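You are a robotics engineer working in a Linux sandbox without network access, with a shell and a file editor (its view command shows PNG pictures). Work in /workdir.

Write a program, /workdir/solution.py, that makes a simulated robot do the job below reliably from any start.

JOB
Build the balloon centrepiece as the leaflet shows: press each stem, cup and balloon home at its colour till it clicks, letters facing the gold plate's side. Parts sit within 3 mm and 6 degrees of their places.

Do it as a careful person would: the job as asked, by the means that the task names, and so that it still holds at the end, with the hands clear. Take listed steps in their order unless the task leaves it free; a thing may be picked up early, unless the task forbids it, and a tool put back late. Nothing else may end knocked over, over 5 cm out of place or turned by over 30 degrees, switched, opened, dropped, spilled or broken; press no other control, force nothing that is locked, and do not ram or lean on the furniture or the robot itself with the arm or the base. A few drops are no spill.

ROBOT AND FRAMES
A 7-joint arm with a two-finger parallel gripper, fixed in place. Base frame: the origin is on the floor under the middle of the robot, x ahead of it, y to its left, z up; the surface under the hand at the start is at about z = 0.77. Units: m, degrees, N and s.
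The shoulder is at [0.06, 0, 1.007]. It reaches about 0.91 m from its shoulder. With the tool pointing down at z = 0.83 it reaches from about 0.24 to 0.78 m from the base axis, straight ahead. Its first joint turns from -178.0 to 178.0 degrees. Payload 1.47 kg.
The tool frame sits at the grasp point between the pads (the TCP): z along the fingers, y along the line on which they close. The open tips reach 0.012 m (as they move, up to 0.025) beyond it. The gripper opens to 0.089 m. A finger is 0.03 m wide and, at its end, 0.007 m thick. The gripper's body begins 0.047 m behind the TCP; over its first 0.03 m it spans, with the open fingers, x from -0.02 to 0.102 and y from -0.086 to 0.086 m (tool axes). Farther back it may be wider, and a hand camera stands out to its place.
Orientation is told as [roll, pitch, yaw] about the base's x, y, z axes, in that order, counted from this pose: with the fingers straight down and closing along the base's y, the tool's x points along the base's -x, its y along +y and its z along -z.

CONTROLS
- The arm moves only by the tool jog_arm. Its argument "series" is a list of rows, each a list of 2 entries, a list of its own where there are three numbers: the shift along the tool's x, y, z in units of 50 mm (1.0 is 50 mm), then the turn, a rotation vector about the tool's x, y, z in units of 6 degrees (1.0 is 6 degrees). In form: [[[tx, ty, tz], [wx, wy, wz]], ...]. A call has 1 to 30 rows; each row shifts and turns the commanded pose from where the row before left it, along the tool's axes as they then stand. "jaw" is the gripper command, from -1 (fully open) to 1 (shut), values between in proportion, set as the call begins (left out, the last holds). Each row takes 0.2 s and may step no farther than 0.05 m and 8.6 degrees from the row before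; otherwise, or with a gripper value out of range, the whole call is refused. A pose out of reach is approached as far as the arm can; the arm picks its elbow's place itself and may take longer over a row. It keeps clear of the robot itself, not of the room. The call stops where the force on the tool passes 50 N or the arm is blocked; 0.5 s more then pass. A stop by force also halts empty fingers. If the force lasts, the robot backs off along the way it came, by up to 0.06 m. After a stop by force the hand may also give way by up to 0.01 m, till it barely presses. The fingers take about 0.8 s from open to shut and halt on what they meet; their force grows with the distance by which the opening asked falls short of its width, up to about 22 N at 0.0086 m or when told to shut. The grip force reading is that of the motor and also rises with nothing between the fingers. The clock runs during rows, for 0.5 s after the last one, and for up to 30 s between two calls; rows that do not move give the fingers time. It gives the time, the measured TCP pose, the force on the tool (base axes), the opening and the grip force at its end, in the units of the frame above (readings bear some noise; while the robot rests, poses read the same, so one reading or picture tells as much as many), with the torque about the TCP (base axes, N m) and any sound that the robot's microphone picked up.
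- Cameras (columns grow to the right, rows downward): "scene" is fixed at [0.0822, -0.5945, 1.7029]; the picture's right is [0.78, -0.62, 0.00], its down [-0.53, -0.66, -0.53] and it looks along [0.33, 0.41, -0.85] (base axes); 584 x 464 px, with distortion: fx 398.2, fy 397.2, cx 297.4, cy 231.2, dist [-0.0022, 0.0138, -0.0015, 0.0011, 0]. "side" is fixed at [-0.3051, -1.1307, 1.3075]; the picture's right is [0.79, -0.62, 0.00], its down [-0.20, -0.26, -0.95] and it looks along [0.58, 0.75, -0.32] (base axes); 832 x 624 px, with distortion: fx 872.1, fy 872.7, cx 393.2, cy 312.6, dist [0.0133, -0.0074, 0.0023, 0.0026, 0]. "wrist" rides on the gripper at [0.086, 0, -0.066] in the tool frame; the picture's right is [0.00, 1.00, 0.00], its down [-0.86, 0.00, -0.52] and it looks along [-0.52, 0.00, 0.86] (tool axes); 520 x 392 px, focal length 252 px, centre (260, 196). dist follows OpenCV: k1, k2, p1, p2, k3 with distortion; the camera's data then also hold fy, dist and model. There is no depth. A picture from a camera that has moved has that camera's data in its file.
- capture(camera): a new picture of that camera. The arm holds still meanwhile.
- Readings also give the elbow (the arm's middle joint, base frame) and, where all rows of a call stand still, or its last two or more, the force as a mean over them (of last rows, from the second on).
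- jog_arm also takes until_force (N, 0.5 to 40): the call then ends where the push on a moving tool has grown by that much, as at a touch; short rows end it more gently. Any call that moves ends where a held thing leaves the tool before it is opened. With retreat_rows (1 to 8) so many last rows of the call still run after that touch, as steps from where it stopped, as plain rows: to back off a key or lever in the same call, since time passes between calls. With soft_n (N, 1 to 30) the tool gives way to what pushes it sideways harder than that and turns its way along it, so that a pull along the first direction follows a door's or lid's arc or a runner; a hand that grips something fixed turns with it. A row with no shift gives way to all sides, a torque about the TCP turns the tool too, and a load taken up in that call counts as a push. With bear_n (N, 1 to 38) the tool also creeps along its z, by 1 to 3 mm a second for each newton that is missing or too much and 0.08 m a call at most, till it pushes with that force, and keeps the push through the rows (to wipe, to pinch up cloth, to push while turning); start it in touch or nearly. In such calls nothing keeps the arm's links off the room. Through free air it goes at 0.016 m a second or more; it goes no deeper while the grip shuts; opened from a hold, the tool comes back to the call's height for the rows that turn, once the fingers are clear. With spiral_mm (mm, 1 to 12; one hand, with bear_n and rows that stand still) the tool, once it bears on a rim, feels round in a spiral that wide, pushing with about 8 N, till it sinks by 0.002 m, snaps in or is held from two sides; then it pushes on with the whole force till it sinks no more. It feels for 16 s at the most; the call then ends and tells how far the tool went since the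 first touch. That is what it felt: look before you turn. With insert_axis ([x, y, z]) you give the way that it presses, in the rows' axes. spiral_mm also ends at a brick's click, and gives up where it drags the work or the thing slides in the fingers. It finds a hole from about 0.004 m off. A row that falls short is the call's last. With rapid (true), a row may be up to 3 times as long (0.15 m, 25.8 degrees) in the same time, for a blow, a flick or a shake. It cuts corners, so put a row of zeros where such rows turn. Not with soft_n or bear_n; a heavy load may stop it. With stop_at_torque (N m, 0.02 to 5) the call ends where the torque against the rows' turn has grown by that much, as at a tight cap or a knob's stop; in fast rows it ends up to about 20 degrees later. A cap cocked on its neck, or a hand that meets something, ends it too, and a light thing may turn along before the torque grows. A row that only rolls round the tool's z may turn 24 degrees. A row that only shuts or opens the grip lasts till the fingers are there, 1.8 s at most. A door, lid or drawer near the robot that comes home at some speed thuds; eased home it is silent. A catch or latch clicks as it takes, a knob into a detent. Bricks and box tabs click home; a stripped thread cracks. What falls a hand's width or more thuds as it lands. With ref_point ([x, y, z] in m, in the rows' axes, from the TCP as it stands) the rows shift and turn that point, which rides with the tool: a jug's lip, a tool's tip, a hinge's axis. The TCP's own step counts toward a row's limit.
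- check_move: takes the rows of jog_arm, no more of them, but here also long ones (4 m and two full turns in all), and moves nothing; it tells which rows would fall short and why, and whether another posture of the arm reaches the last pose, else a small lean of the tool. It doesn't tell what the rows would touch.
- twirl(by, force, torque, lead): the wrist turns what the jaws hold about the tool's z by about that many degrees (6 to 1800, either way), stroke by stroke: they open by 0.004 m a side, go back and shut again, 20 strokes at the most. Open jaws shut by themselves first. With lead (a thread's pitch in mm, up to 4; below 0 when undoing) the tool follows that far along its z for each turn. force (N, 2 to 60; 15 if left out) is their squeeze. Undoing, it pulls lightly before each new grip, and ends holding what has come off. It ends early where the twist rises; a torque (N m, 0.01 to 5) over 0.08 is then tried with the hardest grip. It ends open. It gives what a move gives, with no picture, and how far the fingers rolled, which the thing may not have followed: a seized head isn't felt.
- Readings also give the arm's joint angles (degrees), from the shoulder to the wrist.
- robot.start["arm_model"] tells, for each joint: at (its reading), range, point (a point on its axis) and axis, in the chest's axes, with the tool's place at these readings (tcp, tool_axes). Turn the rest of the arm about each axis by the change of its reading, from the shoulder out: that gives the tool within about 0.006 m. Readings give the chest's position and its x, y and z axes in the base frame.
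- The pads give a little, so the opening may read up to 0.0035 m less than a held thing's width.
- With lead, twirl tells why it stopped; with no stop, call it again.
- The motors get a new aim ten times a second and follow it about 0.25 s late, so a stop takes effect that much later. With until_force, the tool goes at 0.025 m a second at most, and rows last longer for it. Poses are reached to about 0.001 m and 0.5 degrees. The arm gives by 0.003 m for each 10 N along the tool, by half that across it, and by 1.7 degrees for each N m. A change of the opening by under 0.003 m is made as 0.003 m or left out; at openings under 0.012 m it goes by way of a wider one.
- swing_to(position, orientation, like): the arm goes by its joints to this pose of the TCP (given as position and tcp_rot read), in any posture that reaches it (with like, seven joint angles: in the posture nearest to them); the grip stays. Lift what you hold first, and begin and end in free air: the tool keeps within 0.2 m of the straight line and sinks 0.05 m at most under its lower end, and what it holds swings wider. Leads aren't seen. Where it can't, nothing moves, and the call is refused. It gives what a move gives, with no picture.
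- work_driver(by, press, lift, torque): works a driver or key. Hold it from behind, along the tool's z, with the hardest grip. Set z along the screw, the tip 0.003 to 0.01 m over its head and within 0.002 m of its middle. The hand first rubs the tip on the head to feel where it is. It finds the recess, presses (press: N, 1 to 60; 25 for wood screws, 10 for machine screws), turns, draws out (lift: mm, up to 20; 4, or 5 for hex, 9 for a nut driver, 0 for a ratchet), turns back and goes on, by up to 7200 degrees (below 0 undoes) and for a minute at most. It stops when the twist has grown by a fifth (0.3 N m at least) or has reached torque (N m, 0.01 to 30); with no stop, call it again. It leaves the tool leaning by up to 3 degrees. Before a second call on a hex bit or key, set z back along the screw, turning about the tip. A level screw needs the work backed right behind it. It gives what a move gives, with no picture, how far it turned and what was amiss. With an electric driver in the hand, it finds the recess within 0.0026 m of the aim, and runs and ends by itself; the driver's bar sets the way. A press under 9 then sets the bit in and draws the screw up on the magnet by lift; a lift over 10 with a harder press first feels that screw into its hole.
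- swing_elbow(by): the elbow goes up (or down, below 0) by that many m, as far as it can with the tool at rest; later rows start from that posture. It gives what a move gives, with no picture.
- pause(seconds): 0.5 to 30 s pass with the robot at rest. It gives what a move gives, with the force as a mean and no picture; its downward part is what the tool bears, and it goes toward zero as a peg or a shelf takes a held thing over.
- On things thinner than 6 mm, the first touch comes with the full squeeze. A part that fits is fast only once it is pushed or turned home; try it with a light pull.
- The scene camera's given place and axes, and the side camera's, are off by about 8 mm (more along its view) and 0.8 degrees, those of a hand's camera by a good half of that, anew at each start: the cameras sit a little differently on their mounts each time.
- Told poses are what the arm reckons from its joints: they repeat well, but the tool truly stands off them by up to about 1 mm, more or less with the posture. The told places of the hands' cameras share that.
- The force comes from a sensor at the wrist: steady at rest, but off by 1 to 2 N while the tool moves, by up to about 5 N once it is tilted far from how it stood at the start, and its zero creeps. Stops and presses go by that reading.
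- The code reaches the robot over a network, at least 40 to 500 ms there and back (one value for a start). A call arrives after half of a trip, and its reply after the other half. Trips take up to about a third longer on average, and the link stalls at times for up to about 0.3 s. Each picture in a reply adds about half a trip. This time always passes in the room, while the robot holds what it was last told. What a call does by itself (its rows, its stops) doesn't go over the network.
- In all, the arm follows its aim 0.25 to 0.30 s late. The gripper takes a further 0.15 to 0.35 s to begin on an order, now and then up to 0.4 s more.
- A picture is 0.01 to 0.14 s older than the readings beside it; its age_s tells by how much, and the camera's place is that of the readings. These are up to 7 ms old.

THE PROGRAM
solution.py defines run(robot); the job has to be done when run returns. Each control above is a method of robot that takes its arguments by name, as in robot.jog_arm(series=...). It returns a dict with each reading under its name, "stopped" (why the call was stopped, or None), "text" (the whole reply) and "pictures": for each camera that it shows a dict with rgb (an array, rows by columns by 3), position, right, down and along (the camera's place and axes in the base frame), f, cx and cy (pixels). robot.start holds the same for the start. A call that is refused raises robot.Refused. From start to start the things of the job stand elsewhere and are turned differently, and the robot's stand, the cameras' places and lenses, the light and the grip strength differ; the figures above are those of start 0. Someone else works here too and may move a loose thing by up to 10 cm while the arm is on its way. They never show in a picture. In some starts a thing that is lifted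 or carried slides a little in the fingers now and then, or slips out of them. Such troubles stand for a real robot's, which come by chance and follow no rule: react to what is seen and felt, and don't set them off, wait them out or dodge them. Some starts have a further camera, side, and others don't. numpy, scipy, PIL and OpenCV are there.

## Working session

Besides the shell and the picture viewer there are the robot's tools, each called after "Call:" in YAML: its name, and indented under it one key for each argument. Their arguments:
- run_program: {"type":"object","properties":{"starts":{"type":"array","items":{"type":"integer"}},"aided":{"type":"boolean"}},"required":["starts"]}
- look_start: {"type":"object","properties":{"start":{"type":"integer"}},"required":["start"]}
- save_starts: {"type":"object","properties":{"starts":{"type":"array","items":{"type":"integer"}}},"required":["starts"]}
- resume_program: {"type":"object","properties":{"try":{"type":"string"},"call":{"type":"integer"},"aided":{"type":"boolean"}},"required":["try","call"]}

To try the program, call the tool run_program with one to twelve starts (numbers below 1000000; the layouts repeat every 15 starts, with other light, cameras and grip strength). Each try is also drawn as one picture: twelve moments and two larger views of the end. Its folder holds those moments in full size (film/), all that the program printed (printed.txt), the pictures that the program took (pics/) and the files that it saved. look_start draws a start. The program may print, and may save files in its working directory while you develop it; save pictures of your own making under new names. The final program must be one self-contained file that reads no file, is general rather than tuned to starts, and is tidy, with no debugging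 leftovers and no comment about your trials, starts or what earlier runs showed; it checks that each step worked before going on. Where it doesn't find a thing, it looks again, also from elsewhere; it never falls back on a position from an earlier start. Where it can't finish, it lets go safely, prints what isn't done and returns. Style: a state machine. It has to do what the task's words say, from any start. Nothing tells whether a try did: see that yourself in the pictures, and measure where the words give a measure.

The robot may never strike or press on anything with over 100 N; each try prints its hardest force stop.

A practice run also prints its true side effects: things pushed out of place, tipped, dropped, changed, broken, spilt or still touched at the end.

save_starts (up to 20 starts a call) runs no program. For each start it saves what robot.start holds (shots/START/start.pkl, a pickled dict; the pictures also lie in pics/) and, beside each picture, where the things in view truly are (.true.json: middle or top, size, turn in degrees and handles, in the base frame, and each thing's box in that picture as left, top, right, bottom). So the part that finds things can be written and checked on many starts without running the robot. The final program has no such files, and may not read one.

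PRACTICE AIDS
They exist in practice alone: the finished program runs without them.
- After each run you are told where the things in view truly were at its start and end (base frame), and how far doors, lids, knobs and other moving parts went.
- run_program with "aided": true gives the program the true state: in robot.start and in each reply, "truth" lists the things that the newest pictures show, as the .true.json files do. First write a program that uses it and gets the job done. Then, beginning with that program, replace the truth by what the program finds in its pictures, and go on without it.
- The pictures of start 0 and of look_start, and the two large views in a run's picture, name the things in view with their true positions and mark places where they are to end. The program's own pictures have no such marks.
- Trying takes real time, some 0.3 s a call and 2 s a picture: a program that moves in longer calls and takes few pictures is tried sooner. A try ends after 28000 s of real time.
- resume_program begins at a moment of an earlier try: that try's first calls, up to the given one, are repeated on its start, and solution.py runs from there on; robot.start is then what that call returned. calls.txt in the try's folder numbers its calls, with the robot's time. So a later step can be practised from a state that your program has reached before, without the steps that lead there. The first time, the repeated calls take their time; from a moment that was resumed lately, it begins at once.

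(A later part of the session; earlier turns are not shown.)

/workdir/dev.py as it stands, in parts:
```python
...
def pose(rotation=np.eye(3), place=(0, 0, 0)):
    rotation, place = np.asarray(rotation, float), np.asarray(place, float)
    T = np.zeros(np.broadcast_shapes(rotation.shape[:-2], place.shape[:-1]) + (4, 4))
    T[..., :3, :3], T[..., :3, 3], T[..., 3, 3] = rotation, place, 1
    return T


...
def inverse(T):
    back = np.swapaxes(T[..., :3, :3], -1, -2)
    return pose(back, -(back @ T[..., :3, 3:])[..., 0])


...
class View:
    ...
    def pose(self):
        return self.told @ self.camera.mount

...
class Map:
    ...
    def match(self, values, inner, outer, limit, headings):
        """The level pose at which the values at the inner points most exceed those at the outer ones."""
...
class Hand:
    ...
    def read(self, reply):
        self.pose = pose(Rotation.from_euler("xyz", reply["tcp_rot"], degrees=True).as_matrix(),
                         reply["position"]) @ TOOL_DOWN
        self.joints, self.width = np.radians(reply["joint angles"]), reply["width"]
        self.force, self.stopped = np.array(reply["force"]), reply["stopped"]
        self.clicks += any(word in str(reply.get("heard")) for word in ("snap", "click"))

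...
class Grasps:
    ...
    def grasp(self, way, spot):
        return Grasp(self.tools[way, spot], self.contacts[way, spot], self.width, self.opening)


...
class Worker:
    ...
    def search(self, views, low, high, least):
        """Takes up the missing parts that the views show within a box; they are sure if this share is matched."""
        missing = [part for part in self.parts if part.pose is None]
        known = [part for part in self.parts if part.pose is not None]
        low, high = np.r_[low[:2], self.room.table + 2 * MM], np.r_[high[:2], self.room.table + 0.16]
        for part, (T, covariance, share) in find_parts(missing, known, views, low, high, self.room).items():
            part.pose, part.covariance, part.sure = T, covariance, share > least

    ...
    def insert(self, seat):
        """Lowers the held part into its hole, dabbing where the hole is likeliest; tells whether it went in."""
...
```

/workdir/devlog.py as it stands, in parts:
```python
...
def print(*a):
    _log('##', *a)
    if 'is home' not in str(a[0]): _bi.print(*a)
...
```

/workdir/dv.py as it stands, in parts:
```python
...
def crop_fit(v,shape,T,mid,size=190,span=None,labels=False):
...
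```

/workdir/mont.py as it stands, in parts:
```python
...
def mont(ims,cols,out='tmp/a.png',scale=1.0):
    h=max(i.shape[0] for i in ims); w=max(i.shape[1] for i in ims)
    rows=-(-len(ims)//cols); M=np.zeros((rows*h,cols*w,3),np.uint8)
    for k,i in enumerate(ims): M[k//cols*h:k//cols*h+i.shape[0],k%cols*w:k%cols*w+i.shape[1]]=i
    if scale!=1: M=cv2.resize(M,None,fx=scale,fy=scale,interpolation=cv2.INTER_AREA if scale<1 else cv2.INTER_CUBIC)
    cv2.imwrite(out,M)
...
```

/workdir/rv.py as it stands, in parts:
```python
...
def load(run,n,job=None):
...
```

```bash
cd /workdir; cat > tmp/ih.py <<'EOF'
import re,glob,sys
import numpy as np
for d in sorted(glob.glob(f'/workdir/runs/{sys.argv[1]}_*')):
    L=open(d+'/log.txt').read().split('\n'); v=None; st=None; mv=None
    for l in L:
        if re.match(r'   v\d+',l): v=l.split()[0]
        if l.startswith('  move'): mv=l.strip()[5:]
        if re.match('[A-Z]',l): st=l
        if 'inhand' in l:
            m=re.search(r'inhand (\[.*?\]) shift\[(.*?)\] turn\[(.*?)\] before err\[(.*?)\] tilt (\S+) after err\[(.*?)\] tilt (\S+)',l)
            if not m: print(d[-10:],v,l); continue
            b=np.array(m[4].split(),float); a=np.array(m[6].split(),float); sh=float(m[1].strip('[]').split(',')[-1])
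            tb=[float(x) for x in m[5].split('/')]; ta=[float(x) for x in m[7].split('/')]
            if np.linalg.norm(b)>2.5 or np.linalg.norm(a)>1.8 or abs(tb[0]-tb[1])>3.5 or abs(ta[0]-ta[1])>3 or sh<0.55:
                print(d.split('_')[-1][5:],v,st[:4],re.sub('direct=\w+ c\S+ ','',mv)[:52],'|',sh,'b',b,m[5],'a',a,m[7])
EOF
python3 tmp/ih.py 018
```

```text
0 v043 SEAT orange stem w10 phi0 psi0 pick0 cam- parttilt0 | 0.63 b [ 0.2 -0.4 -0.6] 0.1/0 a [ -1.   -0.3 -14.5] 15.3/0
0 v044 SEAT orange stem w10 phi0 psi0 pick0 cam- parttilt0 | 0.42 b [  2.6  -0.5 -14.5] 0.1/15 a [  2.6  -0.5 -14.5] 0.1/15
0 v068 SEAT pink stem w10 phi80 psi0 pick14 cam+ parttilt94 | 0.41 b [-0.6 -0.7 -0.4] 0.3/0 a [-0.6 -0.7 -0.4] 0.3/0
0 v080 SEAT blue balloon w36 phi30 psi0 pick30 cam- parttilt0 | 0.44 b [-0.2  0.7 -0.6] 0.3/0 a [-0.2  0.7 -0.6] 0.3/0
0 v087 SEAT purple balloon w84 phi30 psi0 pick48 cam- parttilt78 | 0.63 b [ 1.9 -1.1 -1.4] 0.3/5 a [ 1.2 -0.3 -0.9] 5.1/5
0 v091 SEAT orange balloon w84 phi76 psi-15 pick22 cam+ parttilt | 0.57 b [ 2.4 -1.5  0.2] 0.3/2 a [ 2.3 -0.6 -1.7] 0.9/2
10 v019 SEAT blue stem w10 phi0 psi0 pick0 cam- parttilt0 | 0.5 b [ 0.4 -0.7 -1.2] 0.3/1 a [ 0.4 -0.7 -1.2] 0.3/1
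10 v020 SEAT blue stem w10 phi0 psi0 pick0 cam- parttilt0 | 0.54 b [-0.1 -0.9 -1.9] 0.2/0 a [-0.1 -0.9 -1.9] 0.2/0
10 v028 SEAT purple stem w10 phi0 psi0 pick0 cam- parttilt0 | 0.48 b [-0.6  0.1 -0.8] 0.2/0 a [-0.6  0.1 -0.8] 0.2/0
10 v034 SEAT blue cup w28 phi0 psi0 pick0 cam- parttilt0 | 0.44 b [-0.1  0.5 -0.8] 0.2/1 a [-0.1  0.5 -0.8] 0.2/1
10 v066 SEAT blue balloon w36 phi30 psi0 pick31 cam- parttilt2 | 0.25 b [-1.2 -2.5  3. ] 0.0/6 a [-1.2 -2.5  3. ] 0.0/6
10 v067 SEAT blue balloon w36 phi30 psi0 pick31 cam- parttilt2 | 0.22 b [-1.1 -2.4  3.7] 0.2/5 a [-1.1 -2.4  3.7] 0.2/5
10 v068 PARK blue balloon w36 phi30 psi0 pick31 cam- parttilt2 | 0.39 b [-1.  -2.4  3.2] 0.3/6 a [-1.  -2.4  3.2] 0.3/6
10 v074 SEAT blue balloon w84 phi103 psi-30 pick16 cam- parttilt8 | 0.38 b [-0.3  0.2 -0.5] 0.3/1 a [-0.3  0.2 -0.5] 0.3/1
10 v087 SEAT orange balloon w84 phi60 psi45 pick45 cam- parttilt9 | 0.61 b [ 1.1 -1.3 -0.5] 0.1/5 a [ 1.1 -0.9 -0.6] 4.0/5
10 v091 SEAT teal balloon w36 phi30 psi0 pick29 cam- parttilt3 | 0.31 b [-1.6 -1.3 -0.3] 0.1/8 a [-1.6 -1.3 -0.3] 0.1/8
11 v019 SEAT orange stem w10 phi0 psi0 pick0 cam- parttilt0 | 0.32 b [-0.5  0.  -1. ] 0.2/0 a [ -1.5   0.4 -14.8] 15.1/0
11 v020 SEAT orange stem w10 phi0 psi0 pick0 cam- parttilt0 | 0.21 b [  1.2   0.2 -14.5] 0.1/15 a [  1.2   0.2 -14.5] 0.1/15
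11 v028 SEAT purple stem w10 phi0 psi0 pick0 cam- parttilt0 | 0.74 b [-1.  -0.7 -1. ] 0.3/0 a [-1.2  0.3 -1.4] 0.3/0
11 v030 SEAT teal stem w10 phi0 psi0 pick0 cam- parttilt0 | 0.61 b [-1.4 -0.6 -1.6] 0.2/1 a [-1.4 -0.7 -1. ] 0.7/1
11 v032 SEAT pink stem w10 phi0 psi0 pick0 cam- parttilt0 | 0.28 b [ 0.1  0.2 -1.2] 0.2/0 a [ 0.1  0.2 -1.2] 0.2/0
11 v034 SEAT orange stem w10 phi70 psi0 pick57 cam- parttilt119 | 0.89 b [-1.1  0.3 -1.2] 0.1/2 a [-1.9  1.  -1.2] 0.3/2
11 v035 SEAT orange stem w10 phi70 psi0 pick57 cam- parttilt119 | 0.9 b [-2.2  1.4 -1.1] 0.2/2 a [-2.   1.3 -1.1] 0.3/2
11 v036 PARK orange stem w10 phi70 psi0 pick57 cam- parttilt119 | 0.57 b [-2.2  1.3  0.6] 0.4/2 a [ 7.2 -6.4 -3.9] 30.1/2
11 v087 SEAT blue balloon w36 phi30 psi0 pick30 cam- parttilt0 | 0.25 b [-0.7 -0.6  0. ] 0.2/1 a [-0.7 -0.6  0. ] 0.2/1
11 v090 PARK pink balloon w84 phi120 psi-45 pick27 cam+ parttilt1 | 0.83 b [-0.5  0.7 -0.2] 103.0/102 a [-0.   0.5 -1.9] 101.8/102
11 v103 SEAT orange balloon w36 phi0 psi0 pick0 cam- parttilt0 | 0.48 b [ 0.5  1.9 -0.4] 0.1/0 a [ 0.5  1.9 -0.4] 0.1/0
11 v106 SEAT purple balloon w36 phi30 psi0 pick30 cam- parttilt0 | 0.43 b [ 0.3  0.4 -1.4] 0.2/0 a [ 0.3  0.4 -1.4] 0.2/0
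12 v019 SEAT purple stem w10 phi0 psi0 pick0 cam- parttilt0 | 0.48 b [-0.1 -0.2 -1.2] 0.1/0 a [-0.2  0.1 -3.2] 4.9/0
12 v020 SEAT purple stem w10 phi0 psi0 pick0 cam- parttilt0 | 0.36 b [-0.7  0.2 -2.6] 0.3/5 a [-0.7  0.2 -2.6] 0.3/5
12 v021 SEAT purple stem w10 phi0 psi0 pick0 cam- parttilt0 | 0.34 b [-0.8  0.5 -4. ] 0.1/4 a [-0.8  0.5 -4. ] 0.1/4
12 v023 SEAT pink stem w10 phi15 psi0 pick15 cam+ parttilt0 | 0.12 b [-0.1  0.2 -1.3] 0.1/0 a [-0.1  0.2 -1.3] 0.1/0
12 v025 SEAT teal stem w10 phi15 psi0 pick15 cam+ parttilt0 | 0.33 b [-0.9 -0.7 -2.7] 0.1/0 a [-0.9 -0.7 -2.7] 0.1/0
12 v027 SEAT orange stem w10 phi0 psi0 pick0 cam- parttilt0 | 0.62 b [-0.1 -0.3 -1.1] 0.2/0 a [ 0.4 -0.6 -1.7] 0.6/0
12 v035 SEAT blue stem w10 phi60 psi0 pick34 cam+ parttilt94 | 0.54 b [ 0.1 -0.   0.6] 0.1/1 a [ 0.1 -0.   0.6] 0.1/1
12 v037 SEAT purple cup w28 phi0 psi0 pick0 cam- parttilt0 | 0.9 b [-2.8  0.2 -2.3] 0.1/6 a [-0.6  0.3 -0.3] 5.2/6
12 v042 SEAT orange cup w28 phi0 psi0 pick0 cam- parttilt0 | 0.84 b [ 0.2 -1.2 -0.6] 0.2/1 a [-0.3 -0.4 -2.5] 1.9/1
12 v060 SEAT blue balloon w36 phi30 psi0 pick30 cam- parttilt1 | 0.18 b [ 0.1 -0.3 -0.8] 0.1/0 a [ 0.1 -0.3 -0.8] 0.1/0
12 v068 SEAT orange balloon w84 phi76 psi-15 pick16 cam+ parttilt | 0.7 b [ 1.7 -0.6 -0.6] 0.2/0 a [ 1.3 -0.9 -1.1] 2.7/0
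12 v072 SEAT teal balloon w84 phi90 psi15 pick6 cam- parttilt95 | 0.47 b [ 0.4 -0.5  0. ] 0.1/1 a [ 0.4 -0.5  0. ] 0.1/1
13 v019 SEAT teal stem w10 phi15 psi0 pick15 cam+ parttilt0 | 0.37 b [-0.1 -0.1 -1.1] 0.1/0 a [-0.1 -0.1 -1.1] 0.1/0
13 v021 SEAT orange stem w10 phi0 psi0 pick0 cam- parttilt0 | 0.51 b [-0.1  0.5 -1.4] 0.1/0 a [-0.1  0.5 -1.4] 0.1/0
13 v023 SEAT purple stem w10 phi0 psi0 pick0 cam- parttilt0 | 0.32 b [-0.1 -0.2 -1.3] 0.2/0 a [-0.1 -0.2 -1.3] 0.2/0
13 v025 SEAT blue stem w10 phi80 psi0 pick18 cam+ parttilt98 | 0.33 b [-0.2  0.1  0.7] 0.1/0 a [-0.2  0.1  0.7] 0.1/0
13 v033 SEAT pink stem w10 phi70 psi0 pick24 cam+ parttilt94 | 0.45 b [ 0.6 -1.5 -0.2] 0.1/0 a [ 5.2 -8.9  4.1] 30.0/0
13 v034 SEAT pink stem w10 phi70 psi0 pick24 cam+ parttilt94 | 0.72 b [ 2.5 -9.2 -1. ] 0.1/30 a [-0.7 -0.5 -2. ] 31.8/30
13 v035 SEAT pink stem w10 phi70 psi0 pick24 cam+ parttilt94 | 0.4 b [ 0.2 -1.6 -1. ] 0.1/2 a [ 2.9 -9.9  3.3] 30.1/2
13 v036 SEAT pink stem w10 phi70 psi0 pick24 cam+ parttilt94 | 0.54 b [  2.  -10.4  -3.2] 0.2/29 a [ -0.6  -2.1 -12.8] 30.2/29
13 v037 SEAT pink stem w10 phi70 psi0 pick24 cam+ parttilt94 | 0.87 b [ 3.6 -6.8 -9.2] 0.3/2 a [  8.3 -14.2  -6.8] 30.0/2
13 v038 PARK pink stem w10 phi70 psi0 pick24 cam+ parttilt94 | 0.72 b [  8.3 -14.2  -6.8] 30.0/2 a [  8.3 -13.9  -6.8] 29.0/2
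13 v044 SEAT pink stem w10 phi80 psi0 pick14 cam+ parttilt94 | 0.3 b [-0.1 -0.2 -0.9] 0.2/1 a [-0.1 -0.2 -0.9] 0.2/1
13 v050 SEAT purple cup w28 phi15 psi0 pick15 cam+ parttilt0 | 0.78 b [-0.   1.6 -0.7] 0.1/0 a [-0.6  1.2 -1.7] 0.3/0
13 v056 SEAT orange cup w28 phi0 psi0 pick0 cam- parttilt0 | 0.84 b [-0.1  0.7 -0.8] 0.2/0 a [-0.3  1.4 -2.6] 0.9/0
13 v058 SEAT teal cup w18 phi70 psi0 pick14 cam+ parttilt68 | 0.7 b [-1.   0.3 -1.8] 0.0/1 a [-0.6 -0.3 -1.8] 0.2/1
13 v081 SEAT blue balloon w84 phi15 psi0 pick16 cam+ parttilt1 | 0.71 b [-1.9 -1.  -1.5] 0.2/1 a [-0.9 -0.8 -1.2] 1.6/1
13 v087 SEAT orange balloon w36 phi30 psi0 pick30 cam- parttilt1 | 0.12 b [-0.1 10.8 15.1] 0.0/12 a [-0.4 15.9  0.2] 25.0/12
13 v088 SEAT orange balloon w36 phi30 psi0 pick30 cam- parttilt1 | 0.12 b [-0.8 14.3 -9.2] 0.1/13 a [-0.8 14.3 -9.2] 0.1/13
13 v089 SEAT orange balloon w36 phi30 psi0 pick30 cam- parttilt1 | 0.18 b [-0.5 13.8 -9.1] 0.2/13 a [-0.5 13.8 -9.1] 0.2/13
13 v090 PARK orange balloon w36 phi30 psi0 pick30 cam- parttilt1 | 0.14 b [-0.9 13.9 -9.2] 0.3/13 a [-0.9 13.9 -9.2] 0.3/13
13 v096 SEAT purple balloon w84 phi77 psi30 pick14 cam+ parttilt8 | 0.46 b [-0.8  0.   0.6] 0.1/1 a [1.8 2.3 4.4] 13.0/1
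13 v097 SEAT purple balloon w84 phi77 psi30 pick14 cam+ parttilt8 | 0.45 b [3.3 2.2 3.8] 0.2/15 a [3.3 2.2 3.8] 0.2/15
2 v019 SEAT purple stem w10 phi15 psi0 pick15 cam+ parttilt0 | 0.21 b [ 0.9  0.4 -2.1] 0.0/0 a [ 0.9  0.4 -2.1] 0.0/0
2 v021 SEAT orange stem w10 phi15 psi0 pick15 cam+ parttilt0 | 0.11 b [ 0.6  0.1 -1.4] 0.3/0 a [ 0.6  0.1 -1.4] 0.3/0
2 v023 SEAT teal stem w10 phi30 psi0 pick30 cam+ parttilt0 | 0.58 b [ 0.5 -0.3 -2.2] 0.4/1 a [ 0.1  0.4 -1.9] 0.3/1
2 v027 PARK pink stem w55 phi96 psi84 pick1 cam- parttilt97 | 0.92 b [0.4 0.3 0.5] 97.0/94 a [ 0.   0.5 -0.1] 97.3/94
2 v033 SEAT pink stem w10 phi80 psi0 pick15 cam+ parttilt95 | 0.33 b [-0.2 -0.8 -0.2] 0.1/1 a [-0.2 -0.8 -0.2] 0.1/1
2 v045 SEAT pink balloon w84 phi15 psi0 pick12 cam+ parttilt3 | 0.82 b [ 1.6  1.9 -1.1] 0.1/7 a [ 0.5  0.9 -1.2] 7.4/7
2 v073 SEAT orange balloon w36 phi30 psi0 pick30 cam- parttilt0 | 0.33 b [-0.3  0.  -0.8] 0.3/1 a [-0.3  0.  -0.8] 0.3/1
3 v019 SEAT purple stem w10 phi0 psi0 pick0 cam- parttilt0 | 0.19 b [-0.8 -0.6 -1.3] 0.2/0 a [ -1.7  -1.1 -15.2] 15.2/0
3 v020 SEAT purple stem w10 phi0 psi0 pick0 cam- parttilt0 | 0.13 b [  2.6   0.4 -14.8] 0.2/15 a [  2.6   0.4 -14.8] 0.2/15
3 v028 SEAT teal stem w10 phi0 psi0 pick0 cam- parttilt0 | 0.76 b [-1.1  0.1 -2.2] 0.1/0 a [-1.1  0.3 -1.8] 0.7/0
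3 v188 SEAT teal cup w28 phi30 psi0 pick30 cam+ parttilt0 | 0.68 b [ 0.  -1.8 -0.9] 0.2/5 a [ 0.7  0.2 -0.3] 1.0/5
3 v201 SEAT pink balloon w36 phi30 psi0 pick30 cam- parttilt1 | 0.47 b [ 0.3 -0.2 -0.6] 0.3/3 a [ 0.3 -0.2 -0.6] 0.3/3
3 v204 SEAT blue balloon w84 phi76 psi-15 pick27 cam+ parttilt10 | 0.21 b [-0.3  0.1  1.5] 0.1/1 a [ 3.7 -1.   6.1] 19.4/1
3 v205 SEAT blue balloon w84 phi76 psi-15 pick27 cam+ parttilt10 | 0.28 b [ 4.4 -0.9  4.2] 0.2/20 a [ 4.4 -0.9  4.2] 0.2/20
3 v214 PARK blue balloon w84 phi139 psi-30 pick13 cam+ parttilt1 | 0.41 b [-1.4 -0.1  2. ] 127.2/125 a [-3.8 -2.2 -6.6] 134.3/125
3 v226 SEAT purple balloon w84 phi33 psi-30 pick48 cam- parttilt | 0.07 b [-0.7  0.7  1.1] 0.2/0 a [ 4.6  1.  -1.2] 25.9/0
3 v227 SEAT purple balloon w84 phi33 psi-30 pick48 cam- parttilt | 0.73 b [ 2.5 -3.6 -2.9] 0.2/26 a [ 0.4 -1.2 -1.9] 26.0/26
3 v232 SEAT teal balloon w84 phi76 psi-15 pick16 cam+ parttilt91 | 0.33 b [-0.3  0.1  1.3] 0.1/1 a [ 1.1 -2.8  5.6] 14.6/1
3 v233 SEAT teal balloon w84 phi76 psi-15 pick16 cam+ parttilt91 | 0.43 b [ 1.4 -3.4  4.6] 0.1/15 a [ 1.4 -3.4  4.6] 0.1/15
5 v151 SEAT purple stem w10 phi15 psi0 pick15 cam+ parttilt0 | 0.7 b [ 1.4 -0.6 -0.4] 0.2/0 a [ 1.7  0.1 -0.7] 0.3/0
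5 v154 SEAT teal stem w10 phi30 psi0 pick30 cam+ parttilt0 | 0.27 b [ 1.3 -1.   2.7] 0.2/0 a [ 1.3 -1.   2.7] 0.2/0
5 v156 SEAT orange stem w10 phi15 psi0 pick15 cam+ parttilt0 | 0.22 b [ 0.8 -1.2 -1.2] 0.2/1 a [ 0.8 -1.2 -1.2] 0.2/1
5 v164 SEAT blue stem w10 phi80 psi0 pick15 cam+ parttilt95 | 0.41 b [ 1.  -2.3  1. ] 0.3/3 a [ 1.  -2.3  1. ] 0.3/3
5 v165 SEAT blue stem w10 phi80 psi0 pick15 cam+ parttilt95 | 0.43 b [ 0.5 -1.7  0.6] 0.3/1 a [ 0.5 -1.7  0.6] 0.3/1
5 v173 PARK pink stem w7 phi90 psi0 pick6 cam- parttilt96 | 0.21 b [ 0.5 -1.3 -0.4] 94.6/94 a [ 0.5 -1.3 -0.4] 94.6/94
5 v179 SEAT pink stem w10 phi70 psi0 pick24 cam+ parttilt94 | 0.59 b [ 1.6 -1.8  1.9] 0.1/2 a [ 9.3 -5.4  7.8] 29.8/2
5 v180 SEAT pink stem w10 phi70 psi0 pick24 cam+ parttilt94 | 0.73 b [  7.3 -10.3   0.9] 0.3/28 a [ 2.6 -2.9  5.6] 30.5/28
5 v181 PARK pink stem w10 phi70 psi0 pick24 cam+ parttilt94 | 0.75 b [ 2.6 -2.9  5.6] 30.5/28 a [ 2.6 -2.9  5.8] 30.4/28
5 v187 SEAT pink stem w10 phi80 psi0 pick15 cam+ parttilt95 | 0.4 b [ 1.2 -0.4 -0.4] 0.1/1 a [ 1.2 -0.4 -0.4] 0.1/1
5 v191 SEAT blue cup w28 phi0 psi0 pick0 cam- parttilt0 | 0.46 b [ 0.1 -0.5 -1. ] 0.2/0 a [ 0.1 -0.5 -1. ] 0.2/0
5 v193 SEAT orange cup w28 phi0 psi0 pick0 cam- parttilt0 | 0.82 b [ 0.1 -1.1 -1. ] 0.3/1 a [ 0.8 -1.6 -1. ] 0.5/1
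5 v197 SEAT teal cup w18 phi80 psi0 pick1 cam- parttilt81 | 0.64 b [ 0.6 -2.   0.2] 0.3/4 a [ 0.1 -2.9 -1.1] 0.4/4
5 v203 SEAT blue balloon w36 phi30 psi0 pick30 cam- parttilt1 | 0.43 b [-0.1 -0.3  0.4] 0.1/1 a [-0.1 -0.3  0.4] 0.1/1
5 v206 SEAT pink balloon w84 phi69 psi-45 pick29 cam- parttilt89 | 0.82 b [ 1.3 -1.4 -0.9] 0.1/1 a [-0.9 -3.1 -0.9] 1.0/1
6 v019 SEAT teal stem w10 phi15 psi0 pick15 cam+ parttilt0 | 0.62 b [-1.3  0.4 -3.6] 0.3/1 a [-1.3  0.7 -3.6] 0.3/1
6 v023 SEAT purple stem w10 phi0 psi0 pick0 cam- parttilt0 | 0.52 b [-0.4 -0.  -0.9] 0.1/0 a [-0.4 -0.  -0.9] 0.1/0
6 v025 SEAT orange stem w10 phi0 psi0 pick0 cam- parttilt0 | 0.51 b [ 0.1 -0.7 -2.3] 0.2/0 a [ 0.1 -0.7 -2.3] 0.2/0
6 v027 SEAT pink stem w10 phi0 psi0 pick0 cam- parttilt0 | 0.45 b [ 0.1 -0.5 -1. ] 0.1/0 a [ 0.1 -0.5 -1. ] 0.1/0
6 v039 SEAT purple cup w28 phi0 psi0 pick0 cam- parttilt0 | 0.79 b [1.1 0.4 0. ] 0.1/0 a [ 1.3  0.5 -1.7] 2.3/0
6 v043 SEAT teal cup w18 phi80 psi0 pick3 cam+ parttilt83 | 0.85 b [-0.6  0.4 -1.3] 0.3/1 a [-3.4  0.   2.9] 14.1/1
6 v044 SEAT teal cup w18 phi80 psi0 pick3 cam+ parttilt83 | 0.89 b [-2.8 -0.5  3.6] 0.1/15 a [-2.1 -0.5  3.6] 0.6/15
6 v045 SEAT teal cup w18 phi80 psi0 pick3 cam+ parttilt83 | 0.86 b [-2.1 -0.7  4.2] 0.3/14 a [-2.1 -0.6  3.9] 0.3/14
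6 v046 PARK teal cup w18 phi80 psi0 pick3 cam+ parttilt83 | 0.89 b [-2.8  0.1  3.9] 0.3/14 a [-2.4  0.2  3.6] 0.4/14
6 v052 SEAT pink cup w28 phi40 psi0 pick44 cam- parttilt84 | 0.78 b [-0.2  1.7  1.8] 0.2/6 a [0.3 2.8 1.3] 2.6/6
6 v053 SEAT pink cup w28 phi40 psi0 pick44 cam- parttilt84 | 0.77 b [0.8 1.9 0.5] 0.1/4 a [0.8 1.9 0.1] 1.0/4
6 v060 SEAT blue balloon w84 phi75 psi0 pick48 cam- parttilt122 | 0.59 b [-1.5 -0.5  0.2] 0.1/1 a [-2.4 -0.2 -0.9] 0.3/1
6 v063 SEAT purple balloon w36 phi30 psi0 pick30 cam- parttilt0 | 0.83 b [-0.1 -2.3 -0.3] 0.2/1 a [ 0.1 -2.2 -1. ] 1.7/1
6 v066 SEAT orange balloon w84 phi105 psi0 pick7 cam- parttilt98 | 0.48 b [-1.   0.1 -1.3] 0.1/2 a [-1.   0.1 -1.3] 0.1/2
6 v075 SEAT teal balloon w84 phi30 psi0 pick60 cam- parttilt90 | 0.7 b [ 0.3 -0.2  2.6] 0.1/3 a [0.  0.1 0.4] 1.5/3
7 v019 SEAT purple stem w10 phi0 psi0 pick0 cam- parttilt0 | 0.51 b [ 1.   0.3 -1. ] 0.2/0 a [ 1.   0.3 -1. ] 0.2/0
7 v021 SEAT orange stem w10 phi0 psi0 pick0 cam- parttilt0 | 0.4 b [ 0.2 -0.1 -0.5] 0.2/0 a [ -0.4   0.7 -16.4] 15.2/0
7 v022 SEAT orange stem w10 phi0 psi0 pick0 cam- parttilt0 | 0.37 b [  2.7  -2.3 -15.7] 0.2/15 a [  2.7  -2.3 -15.7] 0.2/15
7 v023 SEAT orange stem w10 phi0 psi0 pick0 cam- parttilt0 | 0.26 b [  3.   -2.4 -16. ] 0.2/15 a [  3.   -2.4 -16. ] 0.2/15
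7 v037 SEAT pink stem w10 phi70 psi0 pick23 cam+ parttilt93 | 0.56 b [ 1.4 -0.8  0.6] 0.1/1 a [ 1.8 -6.8  1.7] 20.0/1
7 v038 SEAT pink stem w10 phi70 psi0 pick23 cam+ parttilt93 | 0.57 b [ 0.8 -7.3 -0.4] 0.3/19 a [ 1.2 -7.  -0.4] 0.2/19
7 v039 SEAT pink stem w10 phi70 psi0 pick23 cam+ parttilt93 | 0.57 b [ 0.9 -8.1 -1.1] 0.2/20 a [ 0.9 -8.3 -1.1] 0.2/20
7 v040 PARK pink stem w10 phi70 psi0 pick23 cam+ parttilt93 | 0.58 b [ 1.2 -7.6 -0.6] 0.3/21 a [ 1.3 -7.9 -0.6] 0.3/21
7 v050 SEAT pink stem w10 phi80 psi0 pick15 cam+ parttilt95 | 0.45 b [ 1.3 -0.4 -0.5] 0.2/0 a [ 1.3 -0.4 -0.5] 0.2/0
7 v052 SEAT purple cup w28 phi0 psi0 pick0 cam- parttilt0 | 0.74 b [-0.1 -0.7  0. ] 0.2/0 a [ 0.4 -1.  -2.1] 1.3/0
7 v053 SEAT purple cup w28 phi0 psi0 pick0 cam- parttilt0 | 0.79 b [ 0.3 -0.9 -1.9] 0.1/1 a [ 0.3 -1.8 -2.4] 0.9/1
7 v055 SEAT pink cup w28 phi0 psi0 pick0 cam- parttilt0 | 0.87 b [ 0.7 -0.3  0.2] 0.2/1 a [ 0.8  0.5 -1.7] 0.8/1
7 v063 SEAT blue balloon w36 phi30 psi0 pick30 cam- parttilt0 | 0.31 b [ 0.4 -1.1  0.1] 0.3/0 a [ 0.4 -1.1  0.1] 0.3/0
7 v084 SEAT orange balloon w36 phi30 psi0 pick30 cam- parttilt1 | 0.45 b [0.  0.9 0.7] 0.2/0 a [0.  0.9 0.7] 0.2/0
8 v071 SEAT teal stem w10 phi0 psi0 pick0 cam- parttilt0 | 0.68 b [ 0.4  0.7 -1. ] 0.2/0 a [ 0.6  0.7 -1.6] 0.7/0
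8 v099 SEAT pink stem w10 phi70 psi0 pick24 cam+ parttilt94 | 0.55 b [-0.3 -0.8  0.6] 0.1/0 a [-0.8 -8.2  4.3] 25.0/0
8 v100 SEAT pink stem w10 phi70 psi0 pick24 cam+ parttilt94 | 0.57 b [-3.1 -8.   0.1] 0.0/25 a [-3.2 -8.1  0.2] 0.1/25
8 v101 SEAT pink stem w10 phi70 psi0 pick24 cam+ parttilt94 | 0.5 b [-3.  -8.7  0.1] 0.1/26 a [-3.  -8.7  0.1] 0.1/26
8 v102 PARK pink stem w10 phi70 psi0 pick24 cam+ parttilt94 | 0.83 b [-3.3 -9.7 -0.5] 0.2/27 a [ -4.3 -11.9  -0.2] 0.9/27
9 v019 SEAT orange stem w10 phi0 psi0 pick0 cam- parttilt0 | 0.69 b [-0.8  1.2 -2. ] 0.0/0 a [ 0.1  1.2 -2.1] 0.2/0
9 v025 SEAT pink stem w10 phi15 psi0 pick15 cam- parttilt0 | 0.84 b [-1.3  0.9 -1.4] 0.1/0 a [-0.7  0.6 -1.8] 0.5/0
9 v027 SEAT purple stem w10 phi0 psi0 pick0 cam- parttilt0 | 0.7 b [-1.1  0.2 -2.5] 0.2/0 a [-1.   0.2 -2.5] 0.2/0
9 v029 SEAT teal stem w10 phi15 psi0 pick15 cam+ parttilt0 | 0.63 b [-0.7  0.1 -3.8] 0.3/0 a [-1.3  1.  -3.4] 0.1/0
9 v031 PARK teal cup w28 phi0 psi0 pick0 cam- parttilt0 | 0.85 b [-1.5  0.2 -1.7] 0.2/1 a [-1.3 -0.  -1.9] 0.9/1
9 v037 PARK blue stem w7 phi80 psi0 pick15 cam- parttilt95 | 0.55 b [-1.5  0.3 -1.9] 95.0/93 a [-1.5  0.3 -1.9] 95.0/93
9 v043 SEAT blue stem w10 phi30 psi0 pick64 cam- parttilt94 | 0.8 b [ 0.4  2.7 -1.7] 0.2/2 a [ 0.8  2.6 -2.4] 0.8/2
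9 v045 SEAT teal cup w28 phi0 psi0 pick0 cam- parttilt0 | 0.81 b [ 1.3  1.5 -2. ] 0.2/0 a [ 1.   1.2 -2.5] 1.2/0
9 v047 SEAT blue cup w28 phi0 psi0 pick0 cam- parttilt0 | 0.79 b [-0.9  0.9 -2. ] 0.2/0 a [-0.3  1.2 -1.9] 0.6/0
9 v049 SEAT pink cup w28 phi0 psi0 pick0 cam- parttilt0 | 0.85 b [-0.6  1.1 -1.7] 0.2/0 a [ 0.2  1.9 -3.6] 1.2/0
9 v051 SEAT purple cup w28 phi0 psi0 pick0 cam- parttilt0 | 0.9 b [-0.6  0.7 -2. ] 0.1/0 a [-0.2  1.2 -2.6] 0.6/0
9 v053 SEAT orange cup w28 phi0 psi0 pick0 cam- parttilt0 | 0.78 b [-0.4  0.6 -1.3] 0.2/1 a [-0.1  0.5 -2.3] 1.6/1
9 v055 SEAT blue balloon w36 phi30 psi0 pick30 cam- parttilt0 | 0.4 b [-0.8  0.7 -1. ] 0.2/0 a [-0.8  0.7 -1. ] 0.2/0
9 v058 PARK teal balloon w36 phi30 psi0 pick30 cam- parttilt1 | 0.7 b [-0.1  2.5 -1.9] 0.2/0 a [-0.   2.  -2.1] 0.5/0
9 v064 PARK pink balloon w84 phi69 psi60 pick45 cam- parttilt90 | 0.92 b [-1.1  1.4 -2.3] 89.6/90 a [-0.5  1.7 -4. ] 89.8/90
9 v077 SEAT orange balloon w84 phi76 psi-15 pick19 cam+ parttilt | 0.68 b [-0.5  0.7 -1.3] 0.2/1 a [-0.1  1.4 -2.3] 1.2/1
9 v081 SEAT purple balloon w84 phi15 psi15 pick66 cam+ parttilt7 | 0.87 b [ 0.2  0.7 -2.7] 0.1/1 a [ 0.6  1.4 -1.9] 1.6/1
9 v084 SEAT teal balloon w84 phi90 psi0 pick1 cam+ parttilt90 | 0.7 b [ 0.8  0.9 -3. ] 0.1/0 a [ 5.6 -0.1 -0.8] 9.8/0
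9 v085 SEAT teal balloon w84 phi90 psi0 pick1 cam+ parttilt90 | 0.28 b [ 4.9  2.9 -1. ] 0.3/10 a [ 9.9  4.  -1.9] 24.7/10
9 v095 PARK teal balloon w84 phi90 psi0 pick1 cam+ parttilt90 | 0.58 b [ 6.4 -6.4 -6.4] 5.4/36 a [ 1.7 -0.9 -3.4] 31.8/36
9 v101 SEAT teal balloon w84 phi30 psi0 pick60 cam- parttilt90 | 0.66 b [ 0.1  1.  -0.8] 0.3/2 a [-0.3  0.4 -2.2] 1.8/2/workdir/tmp/ih.py:15: SyntaxWarning: invalid escape sequence '\w'
  print(d.split('_')[-1][5:],v,st[:4],re.sub('direct=\w+ c\S+ ','',mv)[:52],'|',sh,'b',b,m[5],'a',a,m[7])
```

```bash
cd /workdir; cat dv.py | head -60; cat mont.py; cat > tmp/t40.py <<'EOF'
import sys; sys.path.insert(0,'/workdir')
from rv import *
def cases(cs,size=330,cols=4,lab=False):
    ims=[]
    for s,n in cs:
        j,v=load(f'018_start{s}',n); T=j.hand.pose@inverse(j.grasp.tool); sp=max(j.part.top,-j.part.foot)*1.3
        ims.append(crop_fit(v,j.part.shape,T,T[:3,3],size,max(sp,.04),lab))
    mont(ims,cols)
if __name__=='__main__':
    cases([(0,43),(11,19),(3,19),(7,21),(13,33),(5,179),(2,21),(12,23),(13,96),(3,204),(3,226),(9,84),(6,43),(13,87),(10,66),(10,91)])
EOF
python3 tmp/t40.py
```

```text
# development helpers
import pickle,glob,sys,time
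from dev import *
np.set_printoptions(precision=2,suppress=True,linewidth=200)
def load_views(pattern,camera):
    vs=[]
    for f in sorted(glob.glob(pattern),key=lambda s:s[-6:]):
        o=pickle.load(open(f,'rb'))
        if 'pictures' in o and 'wrist' in o['pictures'] and 'pose' in o:
            v=View(o['pictures']['wrist'],camera); v.name=f.split('/')[-1][:-4]; v.o=o; vs.append(v)
    return vs
def draw(view,items,scale=3,crop=None,labels=False):
    im=(np.clip(view.rgb,0,1)*255).astype(np.uint8)[:,:,::-1]
    if labels: im=np.array([[180,105,255],[0,120,255],[160,160,0],[160,0,120],[255,60,0],[255,255,255],[0,0,0],[110,130,130]],np.uint8)[view.label]
    im=cv2.resize(np.ascontiguousarray(im),None,fx=scale,fy=scale,interpolation=cv2.INTER_CUBIC if not labels else cv2.INTER_NEAREST)
    for shape,T in items:
        tv=inverse(view.pose)@T; P,N,C,_=outline(shape,tv,view)
        if len(P):
            for u in view.pixels(moved(tv,P)):
                cv2.circle(im,tuple(np.rint((u+.5)*scale-.5).astype(int).tolist()),0 if scale<3 else 1,(0,255,0),-1)
    if crop is not None:
        c=((view.project(crop[0][None])[0]+.5)*scale).astype(int); h=crop[1]
        im=cv2.copyMakeBorder(im,h,h,h,h,0); c=np.clip(c,0,[im.shape[1]-2*h-1,im.shape[0]-2*h-1]); im=im[c[1]:c[1]+2*h,c[0]:c[0]+2*h].copy()
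    return im
def truth_axes(t):
    """candidate rotations from yaw (heading of local x) and tilt"""
    return t['centre'],t['yaw'],t['tilt']
def weight_pose(T):
    t=T['balloon weight']; return shift(np.array(t['centre'])+UP*0.017)@turn(UP,t['yaw']*DEG)
STARTS=(0,1,2,4,6,8,10,12,14)
def load_start(s,calib=True):
    cam=Camera()
    if s: vs=load_views(f'/workdir/runs/012_start{s}/[hwsb][0-9]*.pkl',cam); T=pickle.load(open(f'/workdir/runs/012_start{s}/T.pkl','rb'))
    else:
        vs=load_views('/workdir/runs/004_start0/[wsb][0-9]*.pkl',cam); T={t['name']:t for v in vs for t in v.o['truth']}
    W=None
    if calib: W,=calibrate(cam,[(DISCS,weight_pose(T),spread([.02,.02,.002],[.001,.001,.05]))],vs,0.014)
    return cam,vs,T,W
def truth_guesses(t,off):
    # local x has heading yaw; z has the given tilt
    out=[]; y=t['yaw']*DEG
    for el in np.arange(-85,86,5)*DEG:
        x=np.array([np.cos(y)*np.cos(el),np.sin(y)*np.cos(el),np.sin(el)])
        u=unit(UP-x*x[2]); v=np.cross(x,u); c=np.cos(t['tilt']*DEG)/u[2]
        if abs(c)>1.001: continue
        for sg in (1,-1):
            z=u*c+v*sg*np.sqrt(max(0,1-c*c)); out.append(pose(np.c_[x,np.cross(z,x),z],np.array(t['centre'])+z*off))
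    return out
def crop_fit(v,shape,T,mid,size=190,span=None,labels=False):
    tv=inverse(v.pose)@T; P,N,C,_=outline(shape,tv,v); c=v.project(mid[None])[0]
    d=(mid-v.pose[:3,3])@v.pose[:3,2]; half=span*v.focal/d; k=size/2/half
    M=np.array([[k,0,size/2-k*c[0]],[0,k,size/2-k*c[1]]])
    src=(np.clip(v.rgb,0,1)*255).astype(np.uint8)[:,:,::-1].copy()
    if labels: src=np.array([[180,105,255],[0,120,255],[160,160,0],[160,0,120],[255,60,0],[255,255,255],[0,0,0],[110,130,130]],np.uint8)[v.label]
    im=cv2.warpAffine(src,M,(size,size),flags=cv2.INTER_CUBIC)
    if len(P):
        px=v.pixels(moved(tv,P)); g,h=find_edges(v,px,N,C,2)
        hid=v.camera.room.screens.hide(v.pose[:3,3],moved(T,P)) if v.camera.room else np.zeros(len(P),bool)
        for u,gg,hh,h2 in zip(px,g,h,hid):
            u=np.rint(M@np.r_[u,1]).astype(int); col=(255,255,0) if h2 else (0,255,0) if abs(gg)<1 else (255,128,0) if hh else (0,0,255)
import sys,pickle,cv2,numpy as np,glob
def load(f):
    if f.endswith('.pkl'):
        o=pickle.load(open(f,'rb')); p=o['pictures'] if 'pictures' in o else {'x':o}
        return list(p.values())[0]['rgb'][:,:,::-1].copy()
    return cv2.imread(f)
def mont(ims,cols,out='tmp/a.png',scale=1.0):
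    h=max(i.shape[0] for i in ims); w=max(i.shape[1] for i in ims)
    rows=-(-len(ims)//cols); M=np.zeros((rows*h,cols*w,3),np.uint8)
    for k,i in enumerate(ims): M[k//cols*h:k//cols*h+i.shape[0],k%cols*w:k%cols*w+i.shape[1]]=i
    if scale!=1: M=cv2.resize(M,None,fx=scale,fy=scale,interpolation=cv2.INTER_AREA if scale<1 else cv2.INTER_CUBIC)
    cv2.imwrite(out,M)
if __name__=='__main__':
    cols=int(sys.argv[1]); sc=float(sys.argv[2]); ims=[]
    for f in sys.argv[3:]:
        i=load(f); cv2.putText(i,f.split('/')[-1][:-4],(3,14),0,0.5,(0,0,255),1); ims.append(i)
    mont(ims,cols,scale=sc)
```

View /workdir/tmp/a.png

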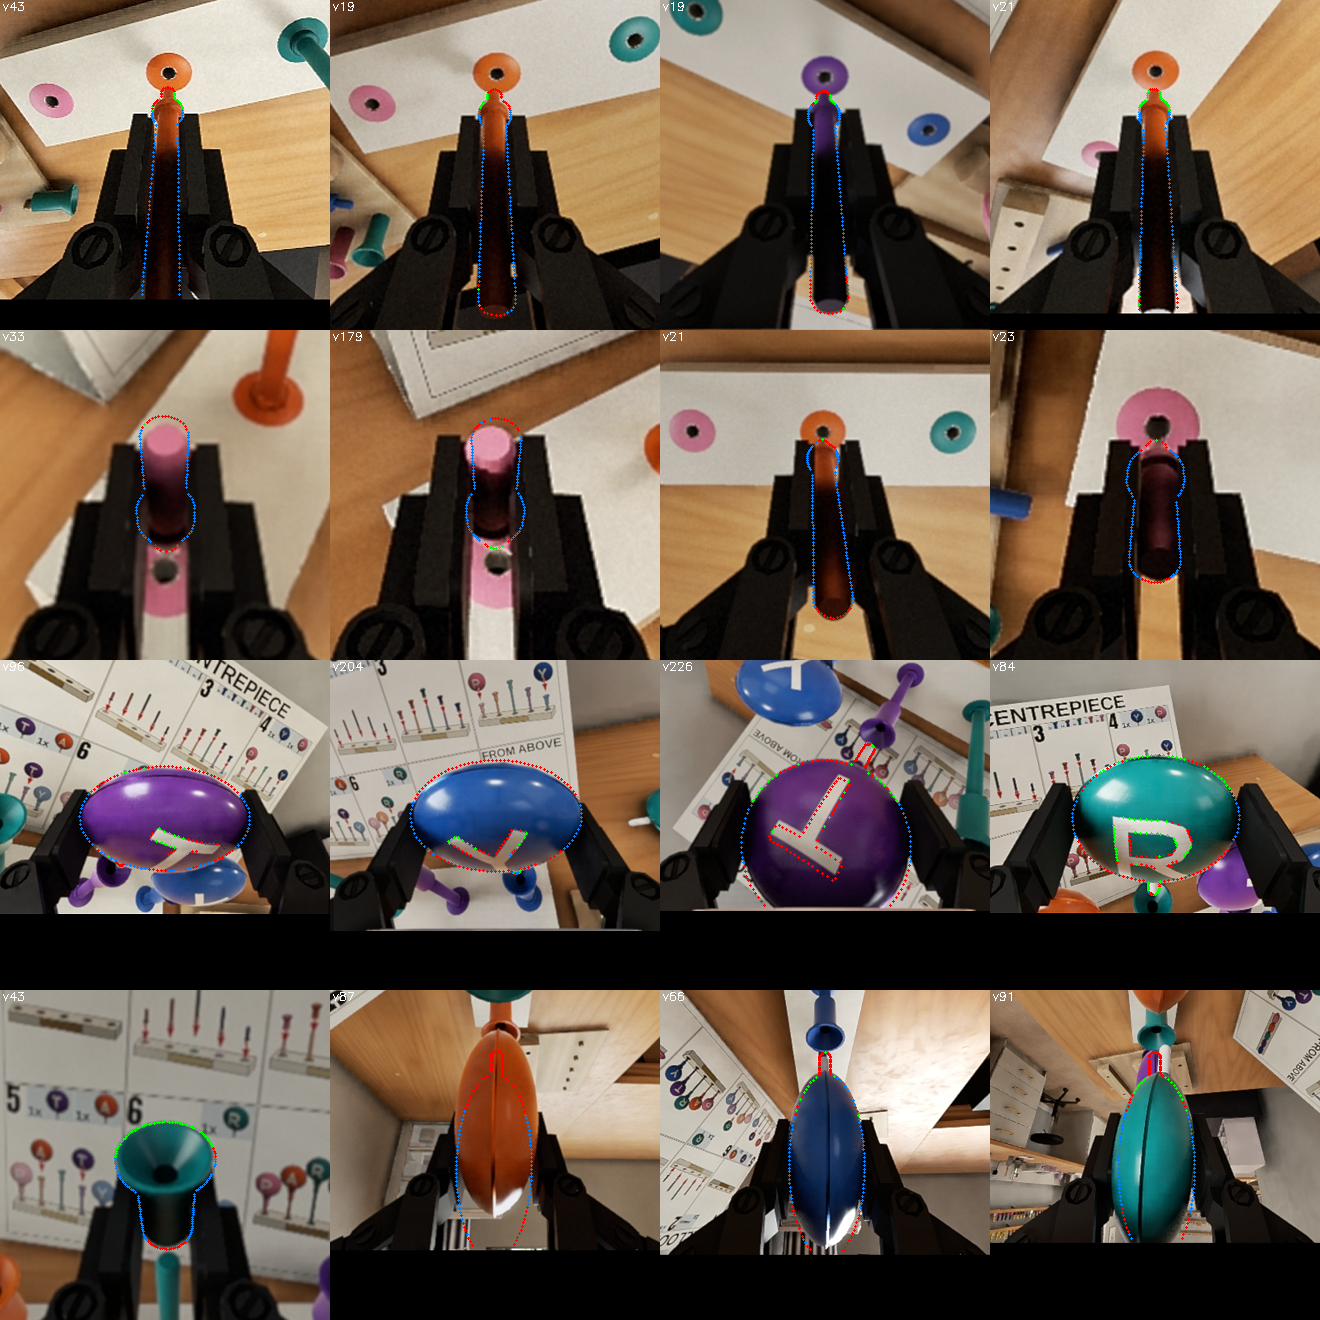

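```bash
cd /workdir; cat > tmp/events.py <<'EOF'
import sys,glob,pickle,re
import numpy as np
np.set_printoptions(precision=0,suppress=True)
NM=[f'{c} {k}' for k in ('balloon stem','balloon cup','foil balloon') for c in ("pink","orange","teal","purple","blue")]
for d in sorted(glob.glob(f'/workdir/runs/{sys.argv[1]}*')):
    last={}; held={}
    for f in sorted(glob.glob(d+'/v*.pkl')):
        try: o=pickle.load(open(f,'rb'))
        except Exception as e: print(f,e); break
        n=int(f[-7:-4])
        if o['part'] is not None: held[NM[o['part']]]=n
        for t in o.get('truth',[]):
            k=t['name']; c=np.array(t['centre'])
            if k in last:
                m,p,y=last[k]
                if np.linalg.norm(c-p)>(0.0025 if 'weight' in k else 0.006) and held.get(k,-1)<m:
                    print(d.split('/')[-1],f'v{m}->v{n}',k,p*1e3,'by',(c-p)*1e3,'yaw',y,t['yaw'],'| working on',o['part'] is not None and NM[o['part']])
            last[k]=(n,c,t['yaw'])
EOF
PYTHONPATH=/workdir python3 tmp/events.py 018
```

```text
018_start10 v37->v38 teal balloon cup [381.  94. 786.] by [  5. -16.  -6.] yaw -158.0 -76.0 | working on pink balloon cup
018_start10 v56->v57 orange foil balloon [ 430. -551.  793.] by [-15.  -6.  -3.] yaw 29.0 56.0 | working on blue foil balloon
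018_start10 v56->v57 teal foil balloon [ 557. -477.  832.] by [-40.  -7.   0.] yaw -84.0 -82.0 | working on blue foil balloon
018_start10 v56->v57 purple foil balloon [ 435. -401.  812.] by [-40.   7.  -4.] yaw 107.0 108.0 | working on blue foil balloon
018_start12 v41->v42 teal balloon cup [374. 301. 788.] by [ -7. -28.  -8.] yaw -165.0 -88.0 | working on orange balloon cup
018_start13 v136->v137 balloon weight [688. -16. 787.] by [-9. 18.  0.] yaw -87.0 -89.0 | working on purple foil balloon
018_start13 v136->v137 pink balloon stem [681. 139. 817.] by [-5. 19.  0.] yaw -12.0 -14.0 | working on purple foil balloon
018_start13 v136->v137 orange balloon stem [685.  62. 839.] by [-7. 18.  0.] yaw -95.0 -96.0 | working on purple foil balloon
018_start13 v136->v137 teal balloon stem [688. -16. 862.] by [-9. 18.  0.] yaw -117.0 -118.0 | working on purple foil balloon
018_start13 v136->v137 purple balloon stem [692. -94. 839.] by [-11.  18.   0.] yaw -113.0 -115.0 | working on purple foil balloon
018_start13 v136->v137 blue balloon stem [ 695. -172.  817.] by [-13.  18.   0.] yaw 164.0 163.0 | working on purple foil balloon
018_start13 v136->v137 pink balloon cup [681. 139. 850.] by [-5. 19.  0.] yaw -94.0 -95.0 | working on purple foil balloon
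018_start13 v136->v137 orange balloon cup [685.  62. 895.] by [-7. 18.  0.] yaw -112.0 -113.0 | working on purple foil balloon
018_start13 v136->v137 teal balloon cup [688. -16. 940.] by [-9. 18.  0.] yaw 152.0 150.0 | working on purple foil balloon
018_start13 v136->v137 purple balloon cup [692. -94. 895.] by [-11.  18.   0.] yaw -75.0 -77.0 | working on purple foil balloon
018_start13 v136->v137 blue balloon cup [ 695. -172.  850.] by [-13.  18.   0.] yaw -57.0 -59.0 | working on purple foil balloon
018_start13 v136->v137 pink foil balloon [681. 139. 902.] by [-5. 19.  0.] yaw -89.0 -90.0 | working on purple foil balloon
018_start13 v136->v137 orange foil balloon [685.  62. 947.] by [-7. 18.  0.] yaw 92.0 91.0 | working on purple foil balloon
018_start13 v136->v137 blue foil balloon [ 695. -172.  902.] by [-13.  18.   0.] yaw -88.0 -89.0 | working on purple foil balloon
```

```bash
cd /workdir; for s in 3 5 8; do echo == $s; grep -n -E "^FIND|found .* --|^##.*(find|not)|mount" runs/018_start$s/log.txt | awk '{k=$0; sub(/^[0-9]+:/,"",k); sub(/ t[0-9]+ cpu.*/,"",k); c[k]++; if(c[k]==1) o[++n]=k} END{for(i=1;i<=n;i++) print c[o[i]], o[i]}' | cut -c1-170; done; for s in 0 2 6 7 9 10 11 12 13; do echo == $s $(grep -c ^FIND runs/018_start$s/log.txt) $(grep -E "found .* --" runs/018_start$s/log.txt | sort | uniq -c | tr -s ' \n' ' '); done
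```

```text
== 3
1   mount [-3.6  5.8  0.2 -0.4  0.  -0. ] table 0.7696 bounds [ 232.5  797.5 -480.   543.4] 6
1 ## press: the purple stem has not clicked
3 FIND teal cup
2 ## find: the teal cup is not to be found
1 FIND blue cup
1 ## align: the blue balloon does not stand in its cup
1 ## align: the teal balloon does not stand in its cup
2   found teal balloon --
1 FIND teal balloon
9 ## choose: the hand cannot get at the teal balloon
== 5
1   mount [-0.8  0.2  5.  -0.1  0.4  0. ] table 0.7692 bounds [ 360.   942.5 -377.5  647.1] 6
1 FIND pink stem
1   found purple cup --
1   found blue cup --
1 FIND purple cup
3 FIND orange stem
2 ## find: the orange stem is not to be found
3 FIND orange balloon
3 ## find: the orange balloon is not to be found
== 8
1   found orange cup --
16   found orange balloon --
1   mount [ 2.4 -0.  -1.  -0.2  0.3  0.3] table 0.7695 bounds [ 237.5  797.5 -480.   513. ] 6
1 FIND orange cup
2 FIND orange balloon
1 ## find: the orange balloon is not to be found
== 0 1 4 found orange balloon --
== 2 1
== 6 2
== 7 2
== 9 1
== 10 1
== 11 2
== 12 1
== 13 1
```

```bash
cd /workdir; grep -n -B2 -A22 "v134" runs/018_start13/log.txt | cut -c1-170; echo; grep -n -B12 -A8 "v057" runs/018_start10/log.txt | cut -c1-170
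```

```text
711-   swing off 234 [-36.7  28.4  12.  131.4 -31.8 -66.8  14.7] [-50.   37.5  67.1   6.7  20.4  19.  -64.3] [-0.2 -0.1  0.1]
712-   v133 c700
713:   v134 c705
714-   v135 c707
715-  recheck purple balloon True 0.68 err[-1.6 -0.1 -0.4] tilt 157.2/158
716-CHOOSE  t1309 cpu69
717-## choose: the hand cannot get at the purple balloon
718-RECOVER purple balloon t1309 cpu70
719-   v136 c709
720-   swing off 235 [-36.7  28.4  12.  131.4 -31.8 -66.8  14.7] [-50.2  37.7  67.2   6.7  20.2  19.4 -64.3] [-0.3  0.   0.4]
721-   v137 c715
722-   v138 c720
723-   v139 c722
724-  recheck purple balloon False 0.43 err[-1.6 -0.1 10.6] tilt 157.2/146
725-CHOOSE  t1329 cpu71
726-## choose: the hand cannot get at the purple balloon
727-RECOVER purple balloon t1329 cpu71
728-GIVE_UP purple balloon t1329 cpu71
729-## Not done: teal balloon, purple balloon
730-   glide c723 miss[-0.8 -0.5 -0.5] F[ 1.8  0.1 -1.2] w88.3 8  

435-PICK blue balloon t770 cpu38
436-   jaws 48.0 -> 47.6 F[-0.8 -0.8 -0.2]
437-   v055 c385
438-  recheck blue balloon True 0.86 err[ 3.6 -3.  -0.4] tilt 0.2/9
439-CHOOSE  t775 cpu38
440-  move blue balloon direct=True c0.2 w36 phi30 psi0 pick30 cam- parttilt0
441-PICK blue balloon t775 cpu39
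442-   jaws 48.0 -> 47.6 F[-1.  -0.7  0. ]
443-   v056 c388
444-  recheck blue balloon False 0.31 lost
445-   jaws 88.9 -> 88.8 F[-0.8 -0.7 -0.3]
446-   swing off 34 [ -57.3   18.5   -0.3  112.9   15.7   52.5 -103.3] [ 1.6 -3.2 -0.5  0.1  2.  -3.1 -2.5] [ 19.4 -10.4  33. ]
447:   v057 c392
448-   v058 c395
449-   v059 c398
450-   v060 c400
451-  recheck orange balloon False 0.13 lost
452-  recheck teal balloon False 0.04 lost
453-  recheck purple balloon False 0.06 lost
454-  found orange balloon 0.81 [ 425.5 -563.   789.4] err[0.6 0.8 0.1] tilt 93.1/93
455-  found teal balloon 0.67 [ 515.2 -485.8  843.7] err[-1.  -1.6 -0.3] tilt 3.8/8
```

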